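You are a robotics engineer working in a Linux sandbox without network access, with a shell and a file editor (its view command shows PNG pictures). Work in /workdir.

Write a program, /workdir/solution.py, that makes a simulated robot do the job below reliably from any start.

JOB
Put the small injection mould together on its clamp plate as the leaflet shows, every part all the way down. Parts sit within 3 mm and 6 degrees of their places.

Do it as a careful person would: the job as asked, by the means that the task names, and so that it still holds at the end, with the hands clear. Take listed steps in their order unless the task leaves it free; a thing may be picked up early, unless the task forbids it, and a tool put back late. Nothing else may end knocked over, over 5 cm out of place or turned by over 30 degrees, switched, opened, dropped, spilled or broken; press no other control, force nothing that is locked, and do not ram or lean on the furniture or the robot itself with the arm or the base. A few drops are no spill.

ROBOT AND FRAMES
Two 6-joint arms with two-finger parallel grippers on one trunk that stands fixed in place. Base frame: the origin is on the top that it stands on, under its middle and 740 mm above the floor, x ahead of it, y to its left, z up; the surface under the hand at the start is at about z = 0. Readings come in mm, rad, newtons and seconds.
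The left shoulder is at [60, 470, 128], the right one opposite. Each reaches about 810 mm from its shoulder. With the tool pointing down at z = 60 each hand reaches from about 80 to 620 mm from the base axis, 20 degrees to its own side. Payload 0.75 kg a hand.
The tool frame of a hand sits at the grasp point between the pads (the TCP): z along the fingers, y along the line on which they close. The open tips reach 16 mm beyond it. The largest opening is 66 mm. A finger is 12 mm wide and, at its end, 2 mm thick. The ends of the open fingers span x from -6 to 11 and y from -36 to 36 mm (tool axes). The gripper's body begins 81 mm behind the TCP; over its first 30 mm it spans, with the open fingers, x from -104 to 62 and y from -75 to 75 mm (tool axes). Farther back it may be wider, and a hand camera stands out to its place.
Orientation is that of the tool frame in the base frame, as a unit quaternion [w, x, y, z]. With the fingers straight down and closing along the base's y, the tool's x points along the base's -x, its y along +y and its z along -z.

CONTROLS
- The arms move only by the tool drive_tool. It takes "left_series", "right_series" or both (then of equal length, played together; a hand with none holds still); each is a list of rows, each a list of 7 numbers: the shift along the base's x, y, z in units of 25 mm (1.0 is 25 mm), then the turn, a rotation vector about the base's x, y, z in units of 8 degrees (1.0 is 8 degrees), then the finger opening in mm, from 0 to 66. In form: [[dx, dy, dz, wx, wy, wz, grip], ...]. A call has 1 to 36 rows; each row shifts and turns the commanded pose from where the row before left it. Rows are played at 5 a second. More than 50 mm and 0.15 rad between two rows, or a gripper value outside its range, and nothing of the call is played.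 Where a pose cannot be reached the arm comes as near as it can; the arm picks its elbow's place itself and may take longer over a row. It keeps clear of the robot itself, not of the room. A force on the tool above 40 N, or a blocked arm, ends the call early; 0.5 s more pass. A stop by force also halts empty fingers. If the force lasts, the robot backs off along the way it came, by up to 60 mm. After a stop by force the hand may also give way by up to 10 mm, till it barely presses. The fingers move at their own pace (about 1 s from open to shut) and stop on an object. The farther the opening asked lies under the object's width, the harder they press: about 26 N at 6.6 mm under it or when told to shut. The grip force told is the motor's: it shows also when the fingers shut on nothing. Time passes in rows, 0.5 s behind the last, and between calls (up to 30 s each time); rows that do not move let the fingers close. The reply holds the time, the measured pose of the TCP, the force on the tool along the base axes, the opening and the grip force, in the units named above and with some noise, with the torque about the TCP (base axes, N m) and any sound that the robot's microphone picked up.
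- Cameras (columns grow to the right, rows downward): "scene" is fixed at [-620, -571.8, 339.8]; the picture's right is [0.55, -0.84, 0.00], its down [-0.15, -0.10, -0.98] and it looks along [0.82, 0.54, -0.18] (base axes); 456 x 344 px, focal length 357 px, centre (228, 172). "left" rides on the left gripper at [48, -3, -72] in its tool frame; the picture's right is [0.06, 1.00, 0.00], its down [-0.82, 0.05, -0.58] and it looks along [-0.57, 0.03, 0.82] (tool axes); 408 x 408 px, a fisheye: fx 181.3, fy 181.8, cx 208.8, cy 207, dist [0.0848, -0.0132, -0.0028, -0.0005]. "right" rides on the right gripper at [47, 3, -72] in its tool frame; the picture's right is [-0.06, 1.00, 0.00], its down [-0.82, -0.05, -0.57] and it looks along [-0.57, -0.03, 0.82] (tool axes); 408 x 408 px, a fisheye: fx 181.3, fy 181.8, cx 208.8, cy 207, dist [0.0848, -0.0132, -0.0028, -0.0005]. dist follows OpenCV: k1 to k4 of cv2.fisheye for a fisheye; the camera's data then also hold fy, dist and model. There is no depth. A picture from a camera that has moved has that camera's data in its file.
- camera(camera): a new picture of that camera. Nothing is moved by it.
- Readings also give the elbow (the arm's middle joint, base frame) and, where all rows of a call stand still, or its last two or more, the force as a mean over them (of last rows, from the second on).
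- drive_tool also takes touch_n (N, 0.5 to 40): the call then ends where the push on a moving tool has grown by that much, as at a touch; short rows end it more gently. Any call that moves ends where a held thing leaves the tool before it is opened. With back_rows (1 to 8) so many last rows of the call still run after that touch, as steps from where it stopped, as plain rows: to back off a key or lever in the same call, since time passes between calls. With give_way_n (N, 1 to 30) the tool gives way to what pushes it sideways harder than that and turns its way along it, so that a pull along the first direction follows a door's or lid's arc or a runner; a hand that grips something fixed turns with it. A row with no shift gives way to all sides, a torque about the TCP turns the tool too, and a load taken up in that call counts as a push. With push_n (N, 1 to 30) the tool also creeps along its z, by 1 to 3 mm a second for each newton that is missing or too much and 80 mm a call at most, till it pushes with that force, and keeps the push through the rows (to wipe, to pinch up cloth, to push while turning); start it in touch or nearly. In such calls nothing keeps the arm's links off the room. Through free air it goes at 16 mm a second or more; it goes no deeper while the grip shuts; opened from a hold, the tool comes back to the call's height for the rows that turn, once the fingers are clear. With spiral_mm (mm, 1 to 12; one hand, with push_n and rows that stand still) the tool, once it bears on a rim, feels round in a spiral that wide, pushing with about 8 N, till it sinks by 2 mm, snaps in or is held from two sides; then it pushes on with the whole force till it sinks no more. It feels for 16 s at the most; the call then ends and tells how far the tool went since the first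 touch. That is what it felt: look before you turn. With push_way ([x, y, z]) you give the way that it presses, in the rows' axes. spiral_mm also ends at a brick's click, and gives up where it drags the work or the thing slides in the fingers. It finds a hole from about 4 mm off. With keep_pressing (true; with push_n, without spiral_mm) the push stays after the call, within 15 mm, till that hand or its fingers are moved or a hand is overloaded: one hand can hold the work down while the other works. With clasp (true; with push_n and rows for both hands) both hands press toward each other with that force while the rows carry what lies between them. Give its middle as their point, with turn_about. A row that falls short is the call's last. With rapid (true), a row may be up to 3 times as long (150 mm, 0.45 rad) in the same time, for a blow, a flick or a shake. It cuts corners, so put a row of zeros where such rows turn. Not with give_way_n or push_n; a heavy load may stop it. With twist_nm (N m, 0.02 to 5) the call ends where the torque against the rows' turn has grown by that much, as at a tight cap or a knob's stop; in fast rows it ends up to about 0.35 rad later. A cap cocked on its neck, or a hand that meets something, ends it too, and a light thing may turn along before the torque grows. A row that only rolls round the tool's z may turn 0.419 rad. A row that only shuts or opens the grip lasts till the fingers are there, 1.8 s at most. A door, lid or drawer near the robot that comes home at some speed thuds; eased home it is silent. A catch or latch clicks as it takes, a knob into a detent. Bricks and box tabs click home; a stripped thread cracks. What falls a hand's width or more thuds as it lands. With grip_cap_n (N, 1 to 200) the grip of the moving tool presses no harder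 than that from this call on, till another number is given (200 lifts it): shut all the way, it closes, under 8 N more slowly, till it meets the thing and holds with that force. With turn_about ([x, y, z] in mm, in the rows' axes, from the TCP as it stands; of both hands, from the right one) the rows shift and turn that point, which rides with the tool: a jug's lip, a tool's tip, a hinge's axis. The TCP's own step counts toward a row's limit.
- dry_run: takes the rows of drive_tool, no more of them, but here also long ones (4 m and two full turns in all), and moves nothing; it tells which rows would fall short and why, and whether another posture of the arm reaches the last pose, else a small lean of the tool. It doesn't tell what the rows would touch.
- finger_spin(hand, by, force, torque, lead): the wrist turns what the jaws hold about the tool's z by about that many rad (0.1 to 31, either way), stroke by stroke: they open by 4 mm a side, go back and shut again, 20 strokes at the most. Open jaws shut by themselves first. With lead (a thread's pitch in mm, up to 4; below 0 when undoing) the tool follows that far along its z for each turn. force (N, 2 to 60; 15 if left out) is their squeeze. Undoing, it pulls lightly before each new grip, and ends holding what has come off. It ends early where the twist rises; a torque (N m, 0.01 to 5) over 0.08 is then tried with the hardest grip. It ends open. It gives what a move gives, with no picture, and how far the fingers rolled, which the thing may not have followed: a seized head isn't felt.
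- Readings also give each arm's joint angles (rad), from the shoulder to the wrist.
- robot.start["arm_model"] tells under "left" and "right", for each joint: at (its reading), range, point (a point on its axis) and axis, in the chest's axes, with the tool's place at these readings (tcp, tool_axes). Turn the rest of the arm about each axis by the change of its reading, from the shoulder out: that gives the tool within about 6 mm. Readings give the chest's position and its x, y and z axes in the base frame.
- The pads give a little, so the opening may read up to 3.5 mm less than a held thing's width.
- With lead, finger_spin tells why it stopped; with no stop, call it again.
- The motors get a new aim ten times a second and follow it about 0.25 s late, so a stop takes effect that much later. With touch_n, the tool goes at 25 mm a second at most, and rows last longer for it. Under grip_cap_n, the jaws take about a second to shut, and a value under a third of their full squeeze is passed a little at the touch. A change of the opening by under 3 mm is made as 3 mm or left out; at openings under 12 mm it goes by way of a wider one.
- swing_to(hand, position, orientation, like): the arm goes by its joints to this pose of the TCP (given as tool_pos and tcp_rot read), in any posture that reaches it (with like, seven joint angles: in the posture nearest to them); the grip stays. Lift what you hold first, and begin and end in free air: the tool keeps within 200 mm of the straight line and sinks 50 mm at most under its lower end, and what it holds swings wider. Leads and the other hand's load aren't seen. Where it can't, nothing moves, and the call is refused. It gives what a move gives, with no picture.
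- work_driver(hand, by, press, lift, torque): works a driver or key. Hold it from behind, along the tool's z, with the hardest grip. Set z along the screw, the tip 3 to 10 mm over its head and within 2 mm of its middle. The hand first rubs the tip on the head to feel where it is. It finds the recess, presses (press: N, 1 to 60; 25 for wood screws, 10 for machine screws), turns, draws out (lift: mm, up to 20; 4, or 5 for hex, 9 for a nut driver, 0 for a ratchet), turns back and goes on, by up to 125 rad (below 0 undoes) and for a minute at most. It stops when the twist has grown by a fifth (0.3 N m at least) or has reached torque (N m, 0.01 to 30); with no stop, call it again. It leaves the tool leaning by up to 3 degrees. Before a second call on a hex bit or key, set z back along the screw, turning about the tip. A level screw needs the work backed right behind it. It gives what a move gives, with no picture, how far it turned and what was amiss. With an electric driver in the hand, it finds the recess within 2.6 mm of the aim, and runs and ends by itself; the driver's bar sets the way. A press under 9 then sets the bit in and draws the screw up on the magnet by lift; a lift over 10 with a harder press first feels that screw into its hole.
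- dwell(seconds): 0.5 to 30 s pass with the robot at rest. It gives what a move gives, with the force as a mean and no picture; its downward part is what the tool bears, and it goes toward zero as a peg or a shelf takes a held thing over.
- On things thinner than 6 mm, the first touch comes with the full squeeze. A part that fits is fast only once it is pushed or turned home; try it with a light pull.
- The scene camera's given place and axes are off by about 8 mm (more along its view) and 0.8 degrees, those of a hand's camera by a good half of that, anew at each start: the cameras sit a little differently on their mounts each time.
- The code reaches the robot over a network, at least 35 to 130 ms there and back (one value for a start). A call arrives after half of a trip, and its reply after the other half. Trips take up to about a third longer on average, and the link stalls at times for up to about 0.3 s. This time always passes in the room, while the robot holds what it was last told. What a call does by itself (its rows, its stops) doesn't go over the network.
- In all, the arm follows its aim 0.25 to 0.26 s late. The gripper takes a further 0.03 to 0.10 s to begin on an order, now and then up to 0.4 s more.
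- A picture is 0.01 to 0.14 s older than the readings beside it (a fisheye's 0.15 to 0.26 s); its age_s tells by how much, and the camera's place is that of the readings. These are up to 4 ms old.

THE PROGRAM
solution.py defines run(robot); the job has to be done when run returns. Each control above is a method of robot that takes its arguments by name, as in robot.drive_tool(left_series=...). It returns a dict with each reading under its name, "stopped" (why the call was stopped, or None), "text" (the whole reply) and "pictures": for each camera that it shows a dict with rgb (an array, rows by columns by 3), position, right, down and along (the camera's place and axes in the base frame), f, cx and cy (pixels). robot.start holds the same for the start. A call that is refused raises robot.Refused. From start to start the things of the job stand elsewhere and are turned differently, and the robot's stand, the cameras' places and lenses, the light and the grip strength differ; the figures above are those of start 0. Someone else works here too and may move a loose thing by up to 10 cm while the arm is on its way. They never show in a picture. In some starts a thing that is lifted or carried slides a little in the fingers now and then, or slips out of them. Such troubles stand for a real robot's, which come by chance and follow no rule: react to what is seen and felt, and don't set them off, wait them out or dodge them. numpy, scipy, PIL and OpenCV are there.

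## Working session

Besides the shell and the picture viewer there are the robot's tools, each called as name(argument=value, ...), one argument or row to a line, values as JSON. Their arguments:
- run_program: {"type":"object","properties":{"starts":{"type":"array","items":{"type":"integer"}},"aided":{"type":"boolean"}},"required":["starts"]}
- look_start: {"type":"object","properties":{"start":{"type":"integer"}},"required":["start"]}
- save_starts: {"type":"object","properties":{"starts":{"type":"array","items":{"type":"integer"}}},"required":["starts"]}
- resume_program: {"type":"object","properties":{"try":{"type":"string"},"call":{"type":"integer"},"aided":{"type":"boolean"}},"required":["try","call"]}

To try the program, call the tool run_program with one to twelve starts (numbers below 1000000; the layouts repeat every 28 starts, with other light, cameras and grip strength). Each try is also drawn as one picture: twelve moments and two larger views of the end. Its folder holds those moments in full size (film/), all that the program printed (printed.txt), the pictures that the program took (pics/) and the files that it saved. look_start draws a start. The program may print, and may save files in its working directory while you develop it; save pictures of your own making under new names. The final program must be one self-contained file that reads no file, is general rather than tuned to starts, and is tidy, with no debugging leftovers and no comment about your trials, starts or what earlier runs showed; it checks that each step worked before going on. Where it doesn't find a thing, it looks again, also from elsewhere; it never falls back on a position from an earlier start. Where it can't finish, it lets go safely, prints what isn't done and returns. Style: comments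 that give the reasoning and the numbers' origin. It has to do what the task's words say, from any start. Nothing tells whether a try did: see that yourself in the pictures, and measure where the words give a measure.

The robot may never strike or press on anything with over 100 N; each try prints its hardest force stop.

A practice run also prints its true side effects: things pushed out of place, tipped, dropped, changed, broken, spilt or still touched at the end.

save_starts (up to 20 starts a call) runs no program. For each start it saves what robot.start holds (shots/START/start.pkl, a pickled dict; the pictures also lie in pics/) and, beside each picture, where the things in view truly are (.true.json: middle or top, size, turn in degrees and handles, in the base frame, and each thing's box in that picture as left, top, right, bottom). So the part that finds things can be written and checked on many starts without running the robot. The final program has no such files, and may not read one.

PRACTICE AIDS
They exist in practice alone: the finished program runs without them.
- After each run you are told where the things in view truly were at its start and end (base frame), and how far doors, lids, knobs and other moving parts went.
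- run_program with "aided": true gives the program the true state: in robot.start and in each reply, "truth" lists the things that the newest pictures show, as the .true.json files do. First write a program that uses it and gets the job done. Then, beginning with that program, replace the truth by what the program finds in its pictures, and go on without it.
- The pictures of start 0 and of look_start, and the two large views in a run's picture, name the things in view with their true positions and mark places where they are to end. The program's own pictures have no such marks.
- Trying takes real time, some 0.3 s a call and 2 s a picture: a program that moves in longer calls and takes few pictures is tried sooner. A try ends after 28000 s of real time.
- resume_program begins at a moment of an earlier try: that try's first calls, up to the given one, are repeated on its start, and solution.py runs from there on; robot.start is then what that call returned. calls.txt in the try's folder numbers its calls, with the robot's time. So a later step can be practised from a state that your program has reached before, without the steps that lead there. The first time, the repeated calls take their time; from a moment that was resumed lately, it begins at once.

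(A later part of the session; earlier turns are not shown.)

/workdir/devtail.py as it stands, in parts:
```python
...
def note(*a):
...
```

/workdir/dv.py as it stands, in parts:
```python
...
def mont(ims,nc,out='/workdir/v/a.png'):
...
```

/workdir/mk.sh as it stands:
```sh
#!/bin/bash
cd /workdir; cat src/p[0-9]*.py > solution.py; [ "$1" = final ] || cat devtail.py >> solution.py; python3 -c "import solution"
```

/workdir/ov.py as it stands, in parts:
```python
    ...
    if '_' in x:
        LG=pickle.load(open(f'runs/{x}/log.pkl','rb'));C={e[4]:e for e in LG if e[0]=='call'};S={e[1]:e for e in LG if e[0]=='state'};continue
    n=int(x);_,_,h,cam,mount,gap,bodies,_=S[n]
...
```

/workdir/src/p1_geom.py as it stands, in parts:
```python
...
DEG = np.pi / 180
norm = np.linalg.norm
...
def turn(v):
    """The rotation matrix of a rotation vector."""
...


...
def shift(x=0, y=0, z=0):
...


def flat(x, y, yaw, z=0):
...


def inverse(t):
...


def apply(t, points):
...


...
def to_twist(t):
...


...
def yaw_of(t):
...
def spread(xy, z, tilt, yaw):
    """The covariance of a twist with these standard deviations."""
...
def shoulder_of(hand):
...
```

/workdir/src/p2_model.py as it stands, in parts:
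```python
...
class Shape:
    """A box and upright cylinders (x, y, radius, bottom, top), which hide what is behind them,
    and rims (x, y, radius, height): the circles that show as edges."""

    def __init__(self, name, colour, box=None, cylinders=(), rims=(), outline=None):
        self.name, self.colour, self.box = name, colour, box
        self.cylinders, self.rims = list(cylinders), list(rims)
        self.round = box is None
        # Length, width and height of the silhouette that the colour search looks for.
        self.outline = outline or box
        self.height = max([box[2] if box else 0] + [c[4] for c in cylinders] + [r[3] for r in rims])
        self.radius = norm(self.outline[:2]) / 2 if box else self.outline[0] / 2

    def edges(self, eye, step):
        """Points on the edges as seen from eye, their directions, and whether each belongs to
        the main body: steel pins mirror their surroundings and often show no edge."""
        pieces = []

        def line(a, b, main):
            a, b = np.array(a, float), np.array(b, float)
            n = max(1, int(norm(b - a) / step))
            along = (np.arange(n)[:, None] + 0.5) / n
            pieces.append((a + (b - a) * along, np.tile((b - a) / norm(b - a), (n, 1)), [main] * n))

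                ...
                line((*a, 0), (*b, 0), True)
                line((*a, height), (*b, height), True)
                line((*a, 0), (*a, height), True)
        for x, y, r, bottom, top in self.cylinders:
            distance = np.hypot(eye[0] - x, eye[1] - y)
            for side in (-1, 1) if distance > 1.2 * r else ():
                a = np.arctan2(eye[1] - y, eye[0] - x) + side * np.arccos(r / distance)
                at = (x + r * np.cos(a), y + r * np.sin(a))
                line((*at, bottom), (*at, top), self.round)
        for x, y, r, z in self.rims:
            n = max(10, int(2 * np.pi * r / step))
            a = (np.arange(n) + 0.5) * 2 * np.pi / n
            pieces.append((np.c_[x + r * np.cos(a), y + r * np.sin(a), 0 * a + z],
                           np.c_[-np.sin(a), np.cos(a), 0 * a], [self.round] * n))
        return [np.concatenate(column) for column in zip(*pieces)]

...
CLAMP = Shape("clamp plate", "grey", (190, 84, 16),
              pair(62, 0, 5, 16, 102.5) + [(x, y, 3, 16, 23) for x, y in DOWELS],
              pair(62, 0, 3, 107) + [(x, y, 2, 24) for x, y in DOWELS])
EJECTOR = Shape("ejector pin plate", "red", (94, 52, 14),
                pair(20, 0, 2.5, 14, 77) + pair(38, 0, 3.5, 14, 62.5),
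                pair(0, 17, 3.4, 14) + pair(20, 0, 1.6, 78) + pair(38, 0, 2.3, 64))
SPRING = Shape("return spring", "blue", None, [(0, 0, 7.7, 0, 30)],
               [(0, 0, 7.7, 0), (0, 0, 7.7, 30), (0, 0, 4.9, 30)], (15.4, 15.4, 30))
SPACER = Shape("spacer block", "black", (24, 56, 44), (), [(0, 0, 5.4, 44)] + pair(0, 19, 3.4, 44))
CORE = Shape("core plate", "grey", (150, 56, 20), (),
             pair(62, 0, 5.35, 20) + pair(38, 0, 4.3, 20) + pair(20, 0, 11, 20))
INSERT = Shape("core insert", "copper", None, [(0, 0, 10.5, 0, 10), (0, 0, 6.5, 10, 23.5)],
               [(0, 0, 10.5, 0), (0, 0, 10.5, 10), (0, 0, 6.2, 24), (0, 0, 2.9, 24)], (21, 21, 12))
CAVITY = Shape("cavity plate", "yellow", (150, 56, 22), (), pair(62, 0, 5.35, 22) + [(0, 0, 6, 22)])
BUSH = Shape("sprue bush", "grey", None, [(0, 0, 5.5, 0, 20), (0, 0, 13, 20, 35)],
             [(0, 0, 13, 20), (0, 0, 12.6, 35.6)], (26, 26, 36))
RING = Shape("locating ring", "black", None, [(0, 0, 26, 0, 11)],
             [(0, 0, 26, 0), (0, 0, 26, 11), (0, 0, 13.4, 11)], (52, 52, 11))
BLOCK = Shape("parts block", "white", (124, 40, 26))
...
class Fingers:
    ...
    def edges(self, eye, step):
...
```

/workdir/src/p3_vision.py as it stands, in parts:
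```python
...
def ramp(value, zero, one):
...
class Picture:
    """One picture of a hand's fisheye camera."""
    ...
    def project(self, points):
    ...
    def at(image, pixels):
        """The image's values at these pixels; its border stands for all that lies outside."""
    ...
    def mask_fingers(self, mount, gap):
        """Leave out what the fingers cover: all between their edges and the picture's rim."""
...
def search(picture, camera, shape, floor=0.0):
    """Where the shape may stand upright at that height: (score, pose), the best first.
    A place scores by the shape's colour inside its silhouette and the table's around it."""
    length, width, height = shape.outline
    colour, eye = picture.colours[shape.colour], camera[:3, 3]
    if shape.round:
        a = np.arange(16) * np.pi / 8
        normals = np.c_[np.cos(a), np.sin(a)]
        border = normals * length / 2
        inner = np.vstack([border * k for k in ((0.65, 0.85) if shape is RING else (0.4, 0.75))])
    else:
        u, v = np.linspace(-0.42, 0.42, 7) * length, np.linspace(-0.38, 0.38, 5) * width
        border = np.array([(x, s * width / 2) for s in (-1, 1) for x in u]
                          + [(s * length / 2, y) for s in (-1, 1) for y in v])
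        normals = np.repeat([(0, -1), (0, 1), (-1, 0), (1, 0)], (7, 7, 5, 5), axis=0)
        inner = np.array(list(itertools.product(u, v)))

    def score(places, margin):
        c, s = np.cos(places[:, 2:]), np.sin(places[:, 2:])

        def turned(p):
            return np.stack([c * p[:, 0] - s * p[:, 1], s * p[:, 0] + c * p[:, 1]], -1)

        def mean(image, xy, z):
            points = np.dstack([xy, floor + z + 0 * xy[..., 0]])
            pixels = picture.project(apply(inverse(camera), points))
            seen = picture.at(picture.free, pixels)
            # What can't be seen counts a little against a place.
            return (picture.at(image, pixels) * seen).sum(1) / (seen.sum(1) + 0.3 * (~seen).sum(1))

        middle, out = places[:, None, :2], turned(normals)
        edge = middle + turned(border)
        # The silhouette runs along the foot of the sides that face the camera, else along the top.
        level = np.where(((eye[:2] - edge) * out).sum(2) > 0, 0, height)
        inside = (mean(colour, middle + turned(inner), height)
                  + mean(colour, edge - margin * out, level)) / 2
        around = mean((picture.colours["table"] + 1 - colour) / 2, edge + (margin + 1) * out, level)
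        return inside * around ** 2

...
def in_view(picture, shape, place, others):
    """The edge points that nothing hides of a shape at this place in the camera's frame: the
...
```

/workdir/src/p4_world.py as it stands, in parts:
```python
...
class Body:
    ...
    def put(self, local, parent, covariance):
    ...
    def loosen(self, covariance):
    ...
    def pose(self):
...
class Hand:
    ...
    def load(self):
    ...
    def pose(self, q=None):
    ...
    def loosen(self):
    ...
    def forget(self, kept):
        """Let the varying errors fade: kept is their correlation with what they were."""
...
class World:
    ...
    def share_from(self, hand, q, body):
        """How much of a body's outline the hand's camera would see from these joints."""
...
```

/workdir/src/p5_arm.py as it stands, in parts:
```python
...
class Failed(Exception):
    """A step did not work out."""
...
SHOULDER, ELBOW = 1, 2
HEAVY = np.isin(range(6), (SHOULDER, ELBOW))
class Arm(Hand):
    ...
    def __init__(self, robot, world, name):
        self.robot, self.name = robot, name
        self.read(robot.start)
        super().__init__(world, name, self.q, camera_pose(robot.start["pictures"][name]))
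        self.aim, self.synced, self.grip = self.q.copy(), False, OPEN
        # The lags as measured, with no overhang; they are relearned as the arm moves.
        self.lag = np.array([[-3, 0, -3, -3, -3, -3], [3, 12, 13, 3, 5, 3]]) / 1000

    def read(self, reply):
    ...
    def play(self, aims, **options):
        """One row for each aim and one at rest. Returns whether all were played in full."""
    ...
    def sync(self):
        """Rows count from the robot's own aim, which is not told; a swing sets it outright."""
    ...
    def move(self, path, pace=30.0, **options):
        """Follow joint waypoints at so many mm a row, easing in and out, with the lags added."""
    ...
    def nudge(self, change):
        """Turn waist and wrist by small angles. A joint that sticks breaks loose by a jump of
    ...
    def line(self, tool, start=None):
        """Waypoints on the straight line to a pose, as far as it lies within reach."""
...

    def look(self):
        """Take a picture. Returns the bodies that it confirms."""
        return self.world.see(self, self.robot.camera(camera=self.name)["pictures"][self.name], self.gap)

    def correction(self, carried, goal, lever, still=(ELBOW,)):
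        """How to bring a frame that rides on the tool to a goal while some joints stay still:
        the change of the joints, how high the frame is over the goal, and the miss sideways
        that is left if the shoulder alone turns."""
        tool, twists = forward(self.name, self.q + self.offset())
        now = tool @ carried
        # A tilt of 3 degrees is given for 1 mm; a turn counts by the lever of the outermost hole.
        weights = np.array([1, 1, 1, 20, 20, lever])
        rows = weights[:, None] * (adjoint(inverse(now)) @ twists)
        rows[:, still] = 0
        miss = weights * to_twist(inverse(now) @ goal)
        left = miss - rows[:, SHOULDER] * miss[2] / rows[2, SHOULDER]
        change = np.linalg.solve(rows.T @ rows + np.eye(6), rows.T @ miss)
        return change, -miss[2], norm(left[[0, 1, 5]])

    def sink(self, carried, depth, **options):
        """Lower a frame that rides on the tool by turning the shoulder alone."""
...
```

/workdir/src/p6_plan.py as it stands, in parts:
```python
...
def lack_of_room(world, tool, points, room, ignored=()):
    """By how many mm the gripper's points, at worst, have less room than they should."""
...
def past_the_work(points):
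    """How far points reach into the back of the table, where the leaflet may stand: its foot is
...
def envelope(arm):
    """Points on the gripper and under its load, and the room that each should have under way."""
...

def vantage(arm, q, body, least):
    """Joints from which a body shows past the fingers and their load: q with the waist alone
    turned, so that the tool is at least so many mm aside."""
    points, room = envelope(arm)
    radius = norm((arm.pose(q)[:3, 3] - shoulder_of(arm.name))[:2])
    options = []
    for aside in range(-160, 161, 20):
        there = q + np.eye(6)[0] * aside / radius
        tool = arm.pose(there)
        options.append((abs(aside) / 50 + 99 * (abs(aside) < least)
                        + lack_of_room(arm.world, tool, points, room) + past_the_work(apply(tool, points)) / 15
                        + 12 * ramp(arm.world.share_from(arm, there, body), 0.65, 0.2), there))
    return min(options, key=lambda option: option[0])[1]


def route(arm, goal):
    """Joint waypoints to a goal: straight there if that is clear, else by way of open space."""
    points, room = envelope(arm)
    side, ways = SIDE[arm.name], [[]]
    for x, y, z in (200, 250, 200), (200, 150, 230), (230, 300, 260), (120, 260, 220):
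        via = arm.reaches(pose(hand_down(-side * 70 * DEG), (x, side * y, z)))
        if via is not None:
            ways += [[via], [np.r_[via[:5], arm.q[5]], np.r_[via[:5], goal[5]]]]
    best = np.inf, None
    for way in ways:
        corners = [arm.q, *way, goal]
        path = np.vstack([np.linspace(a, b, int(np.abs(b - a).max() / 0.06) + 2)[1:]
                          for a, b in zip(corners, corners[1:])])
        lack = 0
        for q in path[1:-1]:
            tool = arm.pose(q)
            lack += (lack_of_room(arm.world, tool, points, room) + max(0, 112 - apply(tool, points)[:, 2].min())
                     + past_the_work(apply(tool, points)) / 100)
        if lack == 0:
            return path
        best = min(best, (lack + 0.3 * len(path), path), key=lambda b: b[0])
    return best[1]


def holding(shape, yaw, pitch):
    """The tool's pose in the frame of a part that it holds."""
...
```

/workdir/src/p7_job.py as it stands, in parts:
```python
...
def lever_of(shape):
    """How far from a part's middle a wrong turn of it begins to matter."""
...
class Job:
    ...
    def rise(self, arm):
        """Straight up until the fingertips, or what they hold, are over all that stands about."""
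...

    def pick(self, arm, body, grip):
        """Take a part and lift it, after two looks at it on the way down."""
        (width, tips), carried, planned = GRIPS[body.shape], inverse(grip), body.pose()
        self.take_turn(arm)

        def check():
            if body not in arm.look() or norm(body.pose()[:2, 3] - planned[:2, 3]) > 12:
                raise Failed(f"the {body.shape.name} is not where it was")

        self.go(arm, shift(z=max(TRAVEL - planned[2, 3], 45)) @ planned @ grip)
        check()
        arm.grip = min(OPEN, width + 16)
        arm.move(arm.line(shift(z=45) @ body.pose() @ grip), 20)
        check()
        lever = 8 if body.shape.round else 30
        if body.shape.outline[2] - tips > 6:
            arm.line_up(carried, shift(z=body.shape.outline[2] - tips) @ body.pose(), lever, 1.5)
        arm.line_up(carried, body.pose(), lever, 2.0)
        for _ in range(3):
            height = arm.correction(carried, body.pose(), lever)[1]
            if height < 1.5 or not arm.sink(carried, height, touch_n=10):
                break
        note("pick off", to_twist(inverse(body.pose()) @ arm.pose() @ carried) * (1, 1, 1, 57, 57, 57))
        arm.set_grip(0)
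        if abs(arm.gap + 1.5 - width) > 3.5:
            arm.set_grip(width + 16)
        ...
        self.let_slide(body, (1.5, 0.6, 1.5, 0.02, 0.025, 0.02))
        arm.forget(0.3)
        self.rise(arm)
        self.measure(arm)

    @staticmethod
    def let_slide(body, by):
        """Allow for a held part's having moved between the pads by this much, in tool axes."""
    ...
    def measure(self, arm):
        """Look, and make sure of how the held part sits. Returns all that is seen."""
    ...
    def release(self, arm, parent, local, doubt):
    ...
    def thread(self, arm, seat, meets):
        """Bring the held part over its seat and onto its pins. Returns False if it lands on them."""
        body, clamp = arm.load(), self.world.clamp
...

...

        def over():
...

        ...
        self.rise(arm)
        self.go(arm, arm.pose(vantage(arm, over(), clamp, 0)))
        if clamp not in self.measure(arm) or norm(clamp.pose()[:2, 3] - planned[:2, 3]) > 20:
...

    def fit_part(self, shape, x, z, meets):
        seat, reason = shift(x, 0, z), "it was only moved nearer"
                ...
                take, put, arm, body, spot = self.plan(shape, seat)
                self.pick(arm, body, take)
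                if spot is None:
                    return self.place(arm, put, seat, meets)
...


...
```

View /workdir/runs/014_start6/film.png

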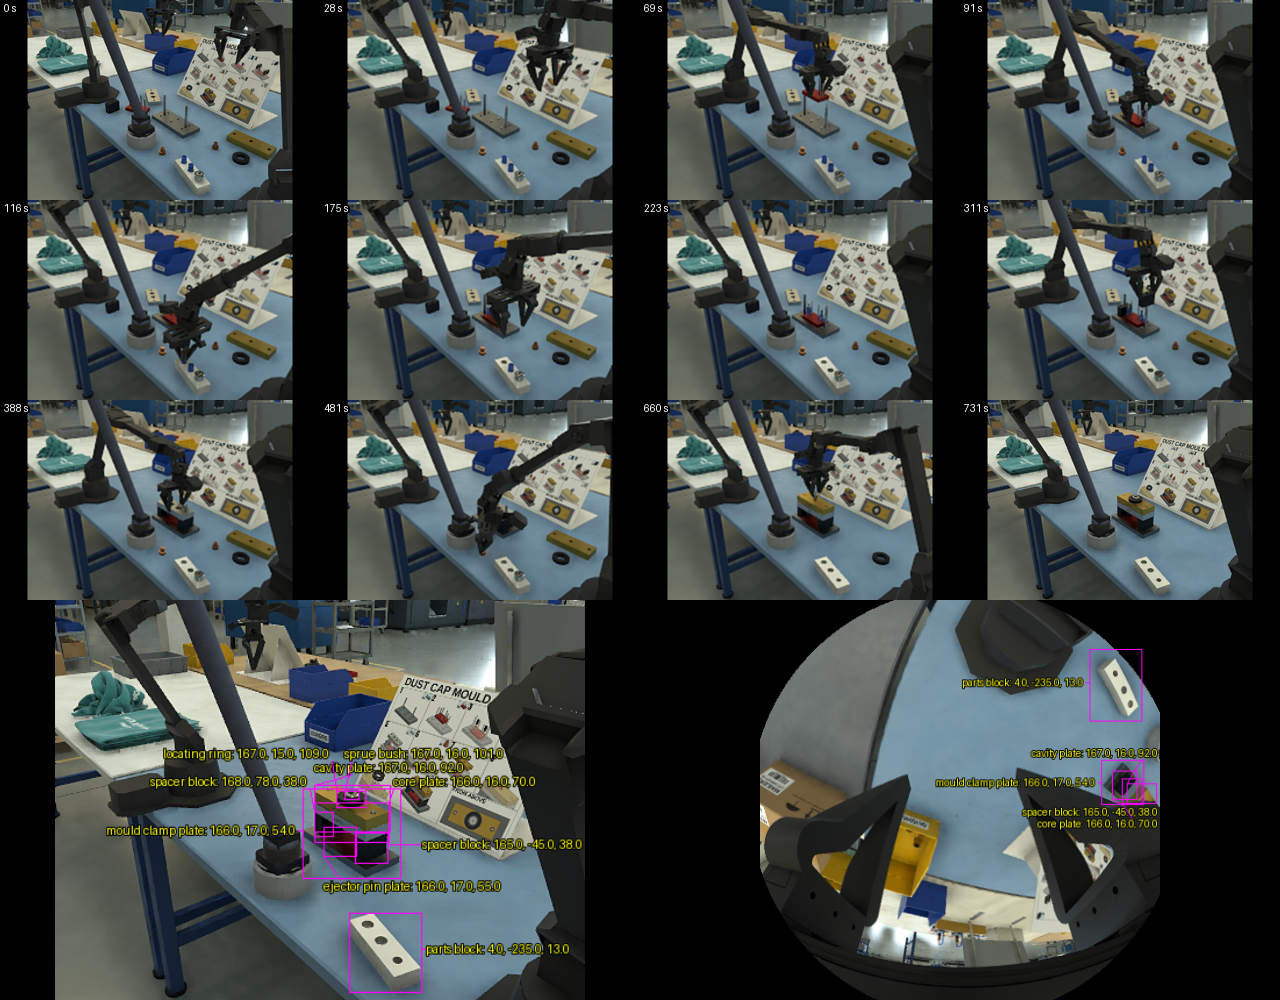

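```bash
cd /workdir && cat > sm.py <<'E'
"""one line per placed part"""
import sys,re,glob
for pat in sys.argv[1:]:
  for run in sorted(glob.glob(f'runs/{pat}*')):
    print('==',run[5:]);line=''
    for l in open(run+'/notes.txt'):
        l=l.rstrip();w=l.split()
        if not w or l.startswith('  '): continue
        num=lambda s:[float(x) for x in re.findall(r'-?\d+\.?\d*',s)]
        if w[0]=='PLAN':
            if line: print(line)
            m=re.match(r'PLAN (\w+) (\w+).*? (-?\d+)\.00 (\w+) (RELAY)? ?pitch (\d+)',l);line=f'{m[1][:4]}{m[2][:2]} {m[4][0]}{m[6]}{m[5] or ""}'
        elif w[0]=='pick': v=num(l);line+=f' pk({v[0]:.0f},{v[1]:.0f},{v[2]:.0f})'
        elif w[0]=='miss': v=num(l);line+=f' m{v[0]:.1f}/{v[1]:.0f}'
        elif w[0]=='engaged': line+=f' e{"" if w[1]=="True" else "T"}{float(w[2]):.0f}'
        elif w[0]=='lowered': line+=f' l{"T" if w[1]=="True" else ""}{float(w[2]):.1f}'
        elif w[0]=='verify': v=num(l);line+=f' v({v[0]:.1f},{v[1]:.1f},{v[2]:.1f};{max(abs(v[3]),abs(v[4])):.1f})'
        else: line+=' | '+l[:170]
    print(line)
E
python3 sm.py 014
```

```text
== 014_start2
ejecpi r0 pk(2,0,1) m0.3/4 e0 e-3 e-4 lT0.9 v(0.2,0.3,0.6;0.3)
retusp l0 pk(-3,-2,1) m0.5/7 e-5 lT-1.8 v(0.2,0.3,0.3;0.2)
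retusp l0 pk(-2,-2,1) m0.3/7 e-5 lT-2.4 v(-0.2,0.4,-0.1;0.2)
spacbl r8 pk(0,-1,-0) m0.3/5 e-5 lT1.2 v(0.2,0.3,0.7;0.3)
spacbl r0 pk(3,-2,1) m0.2/3 e-4 lT0.1 v(0.2,0.0,0.1;0.1)
corepl r0 pk(3,-0,0) m0.5/4 e-5 lT2.2 v(-0.4,0.1,0.7;0.1)
corein l0 pk(1,-1,1) m0.3/7 e-4 lT8.9 lT8.1 lT4.4 lT4.3 v(-0.4,0.6,1.5;0.9) | FAILED the core insert is not all the way down
corein l0 pk(-2,-1,1) m0.1/7 e-3 e-4 lT3.3 lT3.2 lT0.1 v(0.1,-0.0,0.1;0.1)
corein l8 pk(-0,-1,-0) m0.1/7 e-6 lT6.4 lT0.1 v(0.1,0.0,-0.0;0.1)
cavipl l0 pk(-2,1,0) m0.5/4 e-6 lT0.3 v(-0.2,-0.1,1.1;0.3)
sprubu l0 | FAILED the sprue bush is not where it was
sprubu l0 pk(-2,1,0) m0.1/6 e-2 e-2 e-3 m0.4/9 e-3 e-3 e-3 m0.4/7 e-3 e-3 e-3 | FAILED the sprue bush doesn't go on
sprubu l0 | FAILED the sprue bush is not where it was
sprubu l0 pk(-2,1,-0) m0.2/8 e-3 e-3 e-3 m0.4/8 e-4 lT12.1 lT11.1 lT-2.6 v(-0.1,-0.2,-0.0;0.3)
locari l0 pk(0,-0,1) m0.3/6 e-6 lT-1.1 v(0.2,-0.5,0.6;0.1)
== 014_start6
ejecpi l0 | FAILED the ejector pin plate is not where it was
ejecpi l0 pk(-1,0,1) m0.3/3 e-5 lT1.2 v(0.3,0.0,0.5;0.1)
retusp r8 pk(-1,-1,1) m0.2/6 e-6 lT2.0 v(-0.1,-0.0,0.1;0.1)
retusp r0 pk(-3,-2,1) m0.4/7 e-5 lT0.4 v(0.2,-0.0,-0.1;0.1)
spacbl l0 pk(-1,-0,1) m0.3/7 e-9 lT1.0 v(0.1,-0.1,0.2;0.1)
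spacbl l8 pk(0,-0,0) m0.5/4 e-5 lT2.6 lT2.6 lT2.3 v(0.2,-0.1,0.3;0.2)
corepl l0 pk(-1,-1,1) m0.2/5 e-2 e-4 lT1.4 v(0.2,0.3,0.9;0.3)
corein r0 pk(0,1,-1) m0.3/6 e-3 e-5 lT8.4 lT5.7 lT2.2 v(-0.1,-0.1,-0.0;0.1)
corein r8 pk(-2,2,1) m0.1/11 e-8 lT7.7 lT7.1 lT7.2 lT-3.6 v(0.1,-0.0,0.2;0.1)
cavipl r0 pk(1,-2,1) m0.4/4 e-2 e-3 e-3 m0.4/8 e-3 e-4 lT2.9 lT2.9 lT2.1 v(0.4,0.1,1.3;1.0)
sprubu r0 pk(-1,-1,0) m0.4/9 e-1 e-3 e-4 lT13.6 lT12.2 l-0.3 v(-0.5,0.3,1.3;0.8)
locari r0 pk(1,0,0) m0.3/11 e-2 e-6 lT0.8 v(0.1,-0.2,0.8;0.4)
```

```bash
cd /workdir && grep -B3 -A3 "not where" runs/014_start*/notes.txt | cut -d/ -f3- | cut -c10-170; grep -E "^(lowered|engaged)" runs/014_start2/notes.txt | tail -22
```

```text
-verify [-0.19 -0.09  1.09  0.15 -0.34  0.14]
-PLAN sprue bush 0.00 left  pitch 0.00 at [246.41 240.97] clamp [132.83  -4.34]
-  look 309 l pabl:0.83/0.9 lori:0.90/0.8 spbu?:0.49/0.2
:FAILED the sprue bush is not where it was
-PLAN sprue bush 0.00 left  pitch 0.00 at [246.42 240.93] clamp [132.85  -4.38]
-  look 311 l pabl:0.75/0.6 lori:0.85/0.6 spbu:0.68/0.9
-  look 313 l pabl:0.99/1.0 lori:0.91/1.0 spbu:0.58/0.7

-FAILED the sprue bush doesn't go on
-PLAN sprue bush 0.00 left  pitch 0.00 at [141.33 216.14] clamp [132.78  -4.38]
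-  look 360 l pabl:0.63/1.3 lori:0.88/0.8 spbu?:0.52/0.5
:FAILED the sprue bush is not where it was
-  look 362 l clpl:0.95/1.1 pabl:0.96/2.3 spbl:0.92/1.5 lori:0.92/1.2 spbu:0.62/2.0
-PLAN sprue bush 0.00 left  pitch 0.00 at [139.55 219.05] clamp [133.02  -4.71]
-  look 364 l pabl:0.81/1.5 spbl:0.98/0.7 lori:0.88/1.1 spbu:0.57/1.4

-PLAN ejector pin plate 0.00 left  pitch 0.00 at [125.44 206.41] clamp [171.03  15.79]
-  look 16 l copl:0.86/1.5 ejpl:0.96/1.6 spbl:0.74/0.8 spbl:0.95/1.6
-  look 18 l copl:0.99/1.4 ejpl:0.93/1.8 spbl:0.98/1.5
:FAILED the ejector pin plate is not where it was
-PLAN ejector pin plate 0.00 left  pitch 0.00 at [ 41.8  179.99] clamp [169.53  15.88]
-  look 21 l copl:0.89/1.0 ejpl:0.92/1.2 spbl:0.99/1.5 spbl:0.99/1.0
-  look 23 l ejpl:0.94/1.2 spbl:0.99/0.6 spbl:0.99/1.8
lowered True 6.41 [-0.8  4.1 -2.3]
lowered True 0.13 [-0.2 -1.6 -0.2]
engaged True -5.76 [-1.1  2.4 -3. ]
lowered True 0.29 [-0.1  0.2 -1.8]
engaged True -2.41 [0.  5.8 0.9]
engaged True -2.41 [0.3 4.6 1.5]
engaged True -2.58 [0.  0.5 2. ]
engaged True -3.18 [-1.   5.9  0.8]
engaged True -3.14 [-1.9  9.5  0.2]
engaged True -3.10 [-0.1  5.6  0.5]
engaged True -3.41 [0.3 4.8 2.2]
engaged True -3.40 [-1.1  4.7  1.8]
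engaged True -3.40 [0.1 1.7 0.6]
engaged True -3.34 [0.1 2.2 3.3]
engaged True -3.34 [-0.2  5.3  3.2]
engaged True -3.34 [-0.7  4.6  3.5]
engaged True -4.27 [-1.3  5.8  1.6]
lowered True 12.08 [ 0.2 -3.2 -4.4]
lowered True 11.08 [-0.6  2.3 -3. ]
lowered True -2.63 [-0.5 -0.9 -3. ]
engaged True -6.15 [-0.1  4.4 -1.8]
lowered True -1.08 [-0.3 -0.5 -1.9]
```

```bash
cd /workdir && grep "spbu" runs/014_start2/notes.txt | tail -32 | sed -E 's/.*look ([0-9]+).*(spbu[^ ]*).*/\1 \2/' | tr '\n' ' '; cat > ob.py <<'E'
"""ob.py shape-name run n.. : zoomed crops about a body, plain over overlay"""
from dv import *
import os
SH={s.name:s for s in (CLAMP,EJECTOR,SPRING,SPACER,CORE,INSERT,CAVITY,BUSH,RING,BLOCK)}
name=[n for n in SH if sys.argv[1] in n][0];top=[];bot=[];W=300
for x in sys.argv[2:]:
    if '_' in x:
        LG=pickle.load(open(f'runs/{x}/log.pkl','rb'));C={e[4]:e for e in LG if e[0]=='call'};S={e[1]:e for e in LG if e[0]=='state'};continue
    n=int(x);_,_,h,cam,mount,gap,bodies,_=S[n]
    pic=Picture(C[n][3]['pictures'][h]);pic.mask_fingers(mount,gap)
    i=min([k for k,b in enumerate(bodies) if b[0]==name and b[1] is not None],key=lambda k:norm(bodies[k][1][:3,3]-cam[:3,3]))
    T=bodies[i][1];sh=SH[name];c=apply(inverse(cam)@T,Z*sh.height/2);u=pic.project(c);r=181*np.hypot(sh.radius,sh.height/2)/norm(c)*1.35
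    k=W/2/r;M=np.array([[k,0,W/2-k*u[0]],[0,k,W/2-k*u[1]]])
    im=cv2.warpAffine((255*(pic.rgb[:,:,::-1]/255)**.8).astype(np.uint8),M,(W,W),flags=cv2.INTER_CUBIC);cv2.putText(im,x,(5,18),0,.6,(255,255,255),2);top.append(im.copy())
    oth=[(SH[o[0]],inverse(o[1])@cam,.4,False) for j,o in enumerate(bodies) if j!=i and o[1] is not None and not o[2]]
    for p in in_view(pic,sh,inverse(cam)@T,oth)[1]: cv2.circle(im,tuple(((M[:,:2]@p+M[:,2])*16).round().astype(int)),20,(0,255,0) if bodies[i][3] else (0,0,255),-1,cv2.LINE_AA,4)
    bot.append(im)
if os.path.exists('v/a.png'): os.remove('v/a.png')
mont(top+bot,len(top))
E
grep "spbu" runs/014_start6/notes.txt | tail -12 | sed -E 's/.*look ([0-9]+).*(spbu[^ ]*).*/\1 \2/' | tr '\n' ' '
```

```text
8 spbu:0.95/2.5 45 spbu:0.82/0.8 47 spbu:0.93/1.7 55 spbu:0.99/0.6 73 spbu:0.60/0.5 75 spbu:0.85/1.5 81 spbu:0.59/0.9 182 spbu:0.71/1.1 184 spbu:0.62/2.7 189 spbu:0.70/1.2 309 spbu?:0.49/0.2 311 spbu:0.68/0.9 313 spbu:0.58/0.7 319 spbu:0.74/3.3 321 spbu:0.93/1.5 324 spbu:0.76/0.6 332 spbu:0.85/0.7 335 spbu:0.78/0.5 341 spbu:0.89/0.5 344 spbu:0.70/0.3 360 spbu?:0.52/0.5 362 spbu:0.62/2.0 364 spbu:0.57/1.4 366 spbu:0.55/1.2 372 spbu:0.86/3.4 374 spbu:0.92/0.9 378 spbu:0.86/1.3 389 spbu:0.90/1.8 392 spbu:0.83/1.3 411 spbu:0.87/1.1 423 spbu:0.79/1.7 437 spbu:0.99/1.9 60 spbu:0.70/0.2 85 spbu:0.75/0.1 87 spbu:0.61/0.4 93 spbu:0.91/0.3 323 spbu:0.72/0.8 325 spbu:0.68/1.2 331 spbu:0.79/3.4 333 spbu:0.88/1.0 336 spbu:0.71/0.4 355 spbu:0.82/3.4 368 spbu:0.69/2.6 381 spbu:0.63/2.2 
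```

```bash
cd /workdir && python3 ob.py bush 014_start2 309 313 319 360 366 411
```

```text
(no output)
```

View /workdir/v/a.png

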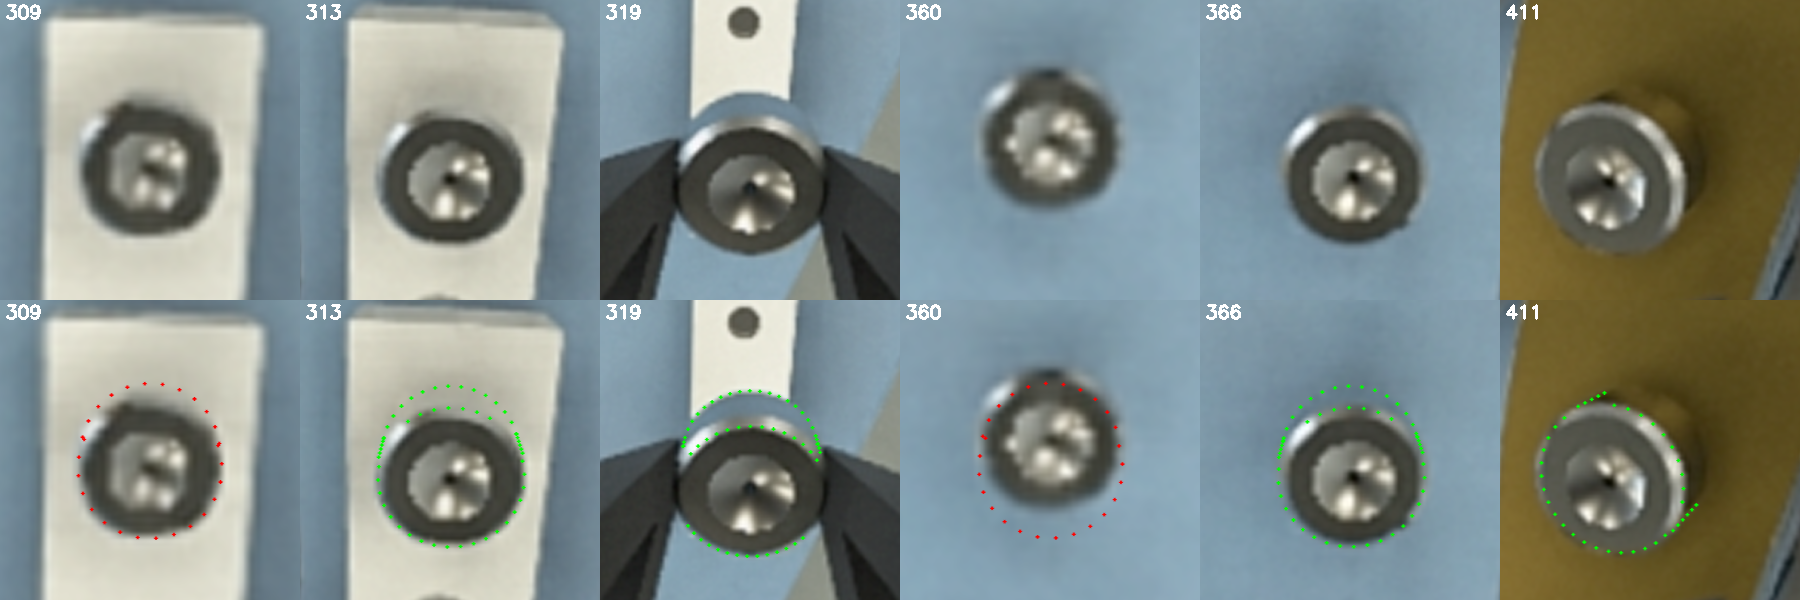

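```bash
cd /workdir && cat > ed.py <<'E'
def sub(p,*pairs):
    p='/workdir/src/'+p if '/' not in p else p
    s=open(p).read()
    for a,b in pairs:
        assert s.count(a)==1,(p,a,s.count(a))
        s=s.replace(a,b)
    open(p,'w').write(s)
def between(p,a,b,new):
    p='/workdir/src/'+p
    s=open(p).read();i=s.index(a);k=s.index(b,i) if b else len(s)
    open(p,'w').write(s[:i]+new+s[k:])
E
python3 - <<'E'
from ed import *
sub('p2_model.py',
('''    and rims (x, y, radius, height): the circles that show as edges."""

    def __init__(self, name, colour, box=None, cylinders=(), rims=(), outline=None):
        self.name, self.colour, self.box = name, colour, box
''','''    and rims (x, y, radius, height): the circles that show as edges. Polished steel mirrors its
    surroundings and often shows no edge: so do all pins, and a round part below the height foot."""

    def __init__(self, name, colour, box=None, cylinders=(), rims=(), outline=None, foot=0):
        self.name, self.colour, self.box, self.foot = name, colour, box, foot
'''),
('''        """Points on the edges as seen from eye, their directions, and whether each belongs to
        the main body: steel pins mirror their surroundings and often show no edge."""''',
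'''        """Points on the edges as seen from eye, their directions, and whether each is a main
        edge, one that can be counted on."""'''),
("line((*at, bottom), (*at, top), self.round)","line((*at, bottom), (*at, top), self.round and bottom >= self.foot)"),
("[self.round] * n))","[self.round and z >= self.foot] * n))"),
("[(0, 0, 13, 20), (0, 0, 12.6, 35.6)], (26, 26, 36))","[(0, 0, 13, 20), (0, 0, 12.4, 36), (0, 0, 7.4, 36)], (26, 26, 36), foot=34)"),
)
sub('p3_vision.py',
("> 0, 0, height)","> 0, shape.foot, height)"),
("(0.65, 0.85) if shape is RING else","(0.65, 0.85) if shape in (RING, BUSH) else"),
)
sub('p5_arm.py',
('''        rows[:, still] = 0
        miss = weights * to_twist(inverse(now) @ goal)
        left = miss - rows[:, SHOULDER] * miss[2] / rows[2, SHOULDER]
''','''        miss = weights * to_twist(inverse(now) @ goal)
        left = miss - rows[:, SHOULDER] * miss[2] / rows[2, SHOULDER]
        rows[:, still] = 0
'''),
('''    def look(self):''','''    def press(self, force):
        """Push straight down with this force for two seconds, then stand at ease."""
        self.play([self.aim] * 9, push_n=force, push_way=[0, 0, -1])
        self.sync()

    def look(self):'''),
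)
between('p6_plan.py','def vantage(','def route(','''def vantage(arm, q, body, slant=None):
    """Joints from which a body shows past the fingers and their load: q with the waist alone
    turned. To tell its height, the view has to slant: by so many mm aside for each mm down."""
    points, room = envelope(arm)
    radius = norm((arm.pose(q)[:3, 3] - shoulder_of(arm.name))[:2])
    options = []
    for aside in range(-160, 161, 20):
        there = q + np.eye(6)[0] * aside / radius
        tool = arm.pose(there)
        ray = apply(body.pose(), Z * body.shape.height / 2) - (tool @ arm.camera.local)[:3, 3]
        tangent = norm(ray[:2]) / -ray[2]
        options.append((abs(aside) / 50 + (15 * abs(tangent - slant) if slant else 0) + 99 * (tangent > 0.9)
                        + lack_of_room(arm.world, tool, points, room) + past_the_work(apply(tool, points)) / 15
                        + 12 * ramp(arm.world.share_from(arm, there, body), 0.65, 0.2), there))
    return min(options, key=lambda option: option[0])[1]


''')
sub('p7_job.py',
('''    def pick(self, arm, body, grip):
        """Take a part and lift it, after two looks at it on the way down."""''','''    def grasp(self, arm, body, grip):
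        """Close the fingers on a part, after two looks at it on the way down."""'''),
('''        arm.forget(0.3)
        self.rise(arm)
        self.measure(arm)
''','''        arm.forget(0.3)
'''),
("                self.pick(arm, body, take)\n","                self.grasp(arm, body, take)\n                self.rise(arm)\n                self.measure(arm)\n"),
("vantage(arm, over(), clamp, 0)","vantage(arm, over(), clamp)"),
('''"""Bring the held part over its seat and onto its pins. Returns False if it lands on them."""''',
 '''"""Bring the held part over its seat and down its pins or hole until it touches."""'''),
)
between('p7_job.py','        for _ in range(3):\n            touched = not arm.sink(body.local','    def fit_part','''        # The shoulder alone runs truest, and the first millimetres are the ones that count.
        for _ in range(2):
            if not arm.sink(body.local, self.height(body) - meets + 6, touch_n=10):
                note("engaged", False, self.height(body) - meets)
                return
            note("engaged", True, self.height(body) - meets)
            if self.height(body) < meets - 3.5:
                break
        touched = not arm.move(arm.line(at(seat[2, 3] - 10) @ inverse(body.local)), 4, touch_n=10)
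        note("lowered", touched, self.height(body) - seat[2, 3])

    def height(self, body):
        return (inverse(self.world.clamp.pose()) @ body.pose())[2, 3]

    def push_home(self, arm, seat):
        """Push the held part down firmly: the inserts and the bush sit tight. Where it stays
        high, it is set straight, shaken and pushed harder."""
        body = arm.load()
        for force in 24, 30, 30:
            arm.press(force)
            note("pressed", self.height(body) - seat[2, 3])
            arm.forget(0.5)
            self.let_slide(body, (0.5, 0.2, 1.0, 0.006, 0.015, 0.006))
            arm.look()
            note("pressed", self.height(body) - seat[2, 3])
            if self.height(body) < seat[2, 3] + 2:
                break
            here = self.world.clamp.pose() @ shift(z=self.height(body) - seat[2, 3]) @ seat
            change = arm.correction(body.local, here, lever_of(body.shape), (SHOULDER, ELBOW))[0]
            arm.nudge(np.where(HEAVY, 0, change + 1e-6))

    def inspect(self, arm, body, seat):
        """Whether a part that was let go sits on its seat; None if it doesn't show."""
        sits = None
        for slant in 0.7, 0.45:
            arm.move([vantage(arm, arm.q, body, slant)])
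            if body in arm.look():
                off = to_twist(inverse(seat) @ body.local)
                note("verify", off * (1, 1, 1, 57, 57, 57))
                # Two thirds of the 3 mm and 6 degrees that are allowed.
                sits = norm(off[:3]) < 2 and norm(off[3:5]) < 4 * DEG
                if sits:
                    break
            else:
                body.loosen(spread(1.0, 5.0, 0.03, 0.02))
        return sits

    def place(self, arm, grip, seat, meets):
        """Take the held part to its seat, let go, and make sure that it is all the way down."""
        body, clamp = arm.load(), self.world.clamp
        # The part keeps its turn in the hand; a round one is taken to have the planned turn.
        facing = yaw_of(grip @ body.local)
        seat = seat @ flat(0, 0, facing if body.shape.round else np.pi * round(facing / np.pi))
        for _ in range(3):
            self.thread(arm, seat, meets)
            if self.height(body) < meets - 1.5:
                self.push_home(arm, seat)
            if self.height(body) < meets - 5:
                break
        else:
            raise Failed(f"the {body.shape.name} doesn't go on")
        for again in True, True, False:
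            high = max(0, self.height(body) - seat[2, 3] - 2)
            self.release(arm, clamp, shift(z=high / 2) @ seat, spread(0.4, 2 + high / 2, 0.01, 0.01))
            sits = self.inspect(arm, body, seat)
            if sits or sits is None and not high:
                # From here on it helps to tell where the mould is.
                body.put(seat, clamp, spread(0.4, 0.4, 0.006, 0.01))
                return self.seated.append(body)
            if not again or sits is None or self.height(body) > meets - 3:
                raise Failed(f"the {body.shape.name} is not all the way down")
            self.grasp(arm, body, holding(body.shape, *yaw_and_pitch(grip, seat)))
            self.push_home(arm, seat)

''')
sub('p7_job.py',("holding(body.shape, *yaw_and_pitch(grip, seat))","flat(0, 0, -yaw_of(seat)) @ grip"))
E
sed -i 's/        elif w\[0\]==.verify./        elif w[0]=="pressed": line+=f" p{float(w[1]):.1f}"\n&/' sm.py; ./mk.sh
```

```text
(no output)
```

run_program(
  starts=[3,12,18,29],
  aided=true,
)

```text
start 3: the program ran to its end; ended at 785 s after 445 calls; force stops 0; side effects: none; picture: runs/015_start3/film.png
truly, at the start (base frame, mm): mould clamp plate middle [135.0, -5.0, 54.0], turned -78.0 degrees; spacer block middle [3.0, 128.0, 22.0], turned -98.0 degrees; spacer block middle [39.0, 251.0, 22.0], turned -56.0 degrees; ejector pin plate middle [148.0, 224.0, 39.0], turned -115.0 degrees; return spring middle [48.0, -207.0, 31.0], turned -99.0 degrees; return spring middle [42.0, -245.0, 31.0], turned -99.0 degrees; core plate middle [265.0, 140.0, 10.0], turned -108.0 degrees; core insert middle [157.0, -140.0, 12.0], turned -68.0 degrees; core insert middle [104.0, -147.0, 12.0], turned -60.0 degrees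; cavity plate middle [261.0, -240.0, 11.0], turned -111.0 degrees; sprue bush middle [36.0, -286.0, 30.0], turned -99.0 degrees; locating ring middle [152.0, -314.0, 6.0], turned -87.0 degrees; mould leaflet middle [456.0, 64.0, 133.0], turned -85.0 degrees; parts block middle [42.0, -249.0, 13.0], turned -99.0 degrees
truly, at the end (base frame, mm): mould clamp plate middle [124.0, -2.0, 54.0], turned -73.0 degrees; spacer block middle [142.0, -61.0, 38.0], turned -74.0 degrees; spacer block middle [106.0, 58.0, 38.0], turned -73.0 degrees; ejector pin plate middle [124.0, -1.0, 55.0], turned -73.0 degrees; core plate middle [124.0, -1.0, 70.0], turned -74.0 degrees; cavity plate middle [124.0, -1.0, 91.0], turned -73.0 degrees; sprue bush middle [123.0, -1.0, 107.0], turned -102.0 degrees; locating ring middle [123.0, -1.0, 108.0], turned -88.0 degrees; parts block middle [42.0, -248.0, 13.0], turned -99.0 degrees

start 12: the program ran to its end; ended at 773 s after 387 calls; force stops 0; side effects: none; picture: runs/015_start12/film.png
truly, at the start (base frame, mm): mould clamp plate middle [155.0, -26.0, 54.0], turned 104.0 degrees; spacer block middle [262.0, -169.0, 22.0], turned 74.0 degrees; spacer block middle [212.0, -223.0, 22.0], turned 98.0 degrees; ejector pin plate middle [101.0, -265.0, 39.0], turned 97.0 degrees; return spring middle [245.0, 210.0, 31.0], turned 81.0 degrees; return spring middle [251.0, 248.0, 31.0], turned 81.0 degrees; core plate middle [21.0, -172.0, 10.0], turned 94.0 degrees; core insert middle [174.0, 179.0, 12.0], turned 127.0 degrees; core insert middle [167.0, 133.0, 12.0], turned 99.0 degrees; cavity plate middle [29.0, 159.0, 11.0], turned 92.0 degrees; sprue bush middle [258.0, 289.0, 30.0], turned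 81.0 degrees; locating ring middle [174.0, 289.0, 6.0], turned 88.0 degrees; parts block middle [252.0, 252.0, 13.0], turned 81.0 degrees
truly, at the end (base frame, mm): mould clamp plate middle [155.0, -24.0, 54.0], turned 104.0 degrees; spacer block middle [171.0, -84.0, 38.0], turned 103.0 degrees; spacer block middle [141.0, 37.0, 38.0], turned 104.0 degrees; ejector pin plate middle [156.0, -24.0, 55.0], turned 104.0 degrees; return spring middle [146.0, 12.0, 45.0], turned 82.0 degrees; return spring middle [165.0, -62.0, 45.0], turned 73.0 degrees; core plate middle [139.0, -301.0, 10.0], turned 104.0 degrees; core insert middle [174.0, 179.0, 12.0], turned 127.0 degrees; core insert middle [167.0, 133.0, 12.0], turned 99.0 degrees; cavity plate middle [29.0, 159.0, 11.0], turned 92.0 degrees; sprue bush middle [258.0, 289.0, 30.0], turned 81.0 degrees; locating ring middle [174.0, 289.0, 6.0], turned 88.0 degrees; parts block middle [252.0, 252.0, 13.0], turned 81.0 degrees
Not done: core plate, core insert, core insert, cavity plate, sprue bush, locating ring (the clamp plate is not where it was).

start 18: the program ran to its end; ended at 944 s after 501 calls; force stops 0; side effects: none; picture: runs/015_start18/film.png
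truly, at the start (base frame, mm): mould clamp plate middle [156.0, 4.0, 54.0], turned -69.0 degrees; spacer block middle [17.0, 81.0, 22.0], turned -100.0 degrees; spacer block middle [34.0, 221.0, 22.0], turned -94.0 degrees; ejector pin plate middle [124.0, 225.0, 39.0], turned -82.0 degrees; return spring middle [9.0, -234.0, 31.0], turned -101.0 degrees; return spring middle [2.0, -271.0, 31.0], turned -101.0 degrees; core plate middle [247.0, 224.0, 10.0], turned -67.0 degrees; core insert middle [168.0, -139.0, 12.0], turned -96.0 degrees; core insert middle [-13.0, -179.0, 12.0], turned -81.0 degrees; cavity plate middle [243.0, -324.0, 11.0], turned -90.0 degrees; sprue bush middle [-6.0, -312.0, 30.0], turned -101.0 degrees; locating ring middle [96.0, -312.0, 6.0], turned -101.0 degrees; mould leaflet middle [469.0, -4.0, 133.0], turned -100.0 degrees; parts block middle [1.0, -275.0, 13.0], turned -101.0 degrees
truly, at the end (base frame, mm): mould clamp plate middle [156.0, -2.0, 54.0], turned -69.0 degrees; spacer block middle [179.0, -60.0, 38.0], turned -69.0 degrees; spacer block middle [134.0, 56.0, 38.0], turned -68.0 degrees; ejector pin plate middle [156.0, -2.0, 55.0], turned -69.0 degrees; core plate middle [156.0, -1.0, 70.0], turned -69.0 degrees; core insert middle [163.0, -20.0, 82.0], turned -81.0 degrees; core insert middle [149.0, 18.0, 82.0], turned -62.0 degrees; cavity plate middle [202.0, -321.0, 11.0], turned -160.0 degrees; sprue bush middle [-6.0, -312.0, 30.0], turned -101.0 degrees; locating ring middle [96.0, -312.0, 6.0], turned -101.0 degrees; parts block middle [1.0, -275.0, 13.0], turned -101.0 degrees
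Not done: cavity plate, sprue bush, locating ring (the clamp plate is not where it was).

start 29: the program ran to its end; ended at 967 s after 473 calls; force stops 0; side effects: none; picture: runs/015_start29/film.png
truly, at the start (base frame, mm): mould clamp plate middle [145.0, -30.0, 54.0], turned 77.0 degrees; spacer block middle [141.0, -172.0, 22.0], turned 81.0 degrees; spacer block middle [227.0, -286.0, 22.0], turned 72.0 degrees; ejector pin plate middle [119.0, -292.0, 39.0], turned 121.0 degrees; return spring middle [201.0, 151.0, 31.0], turned 77.0 degrees; return spring middle [210.0, 188.0, 31.0], turned 77.0 degrees; core plate middle [6.0, -202.0, 10.0], turned 102.0 degrees; core insert middle [43.0, 74.0, 12.0], turned 107.0 degrees; core insert middle [139.0, 215.0, 12.0], turned 74.0 degrees; cavity plate middle [30.0, 269.0, 11.0], turned 70.0 degrees; sprue bush middle [219.0, 229.0, 30.0], turned 77.0 degrees; locating ring middle [127.0, 283.0, 6.0], turned 86.0 degrees; parts block middle [211.0, 192.0, 13.0], turned 77.0 degrees
truly, at the end (base frame, mm): mould clamp plate middle [145.0, -26.0, 54.0], turned 77.0 degrees; spacer block middle [159.0, 35.0, 38.0], turned 77.0 degrees; spacer block middle [131.0, -86.0, 38.0], turned 77.0 degrees; ejector pin plate middle [145.0, -26.0, 55.0], turned 77.0 degrees; core plate middle [145.0, -26.0, 70.0], turned 77.0 degrees; core insert middle [140.0, -46.0, 82.0], turned 87.0 degrees; core insert middle [149.0, -7.0, 83.0], turned 82.0 degrees; cavity plate middle [-6.0, 259.0, 11.0], turned 77.0 degrees; sprue bush middle [219.0, 229.0, 30.0], turned 77.0 degrees; locating ring middle [127.0, 283.0, 6.0], turned 86.0 degrees; parts block middle [211.0, 192.0, 13.0],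 turned 77.0 degrees
Not done: cavity plate, sprue bush, locating ring (the clamp plate is not where it was).
```

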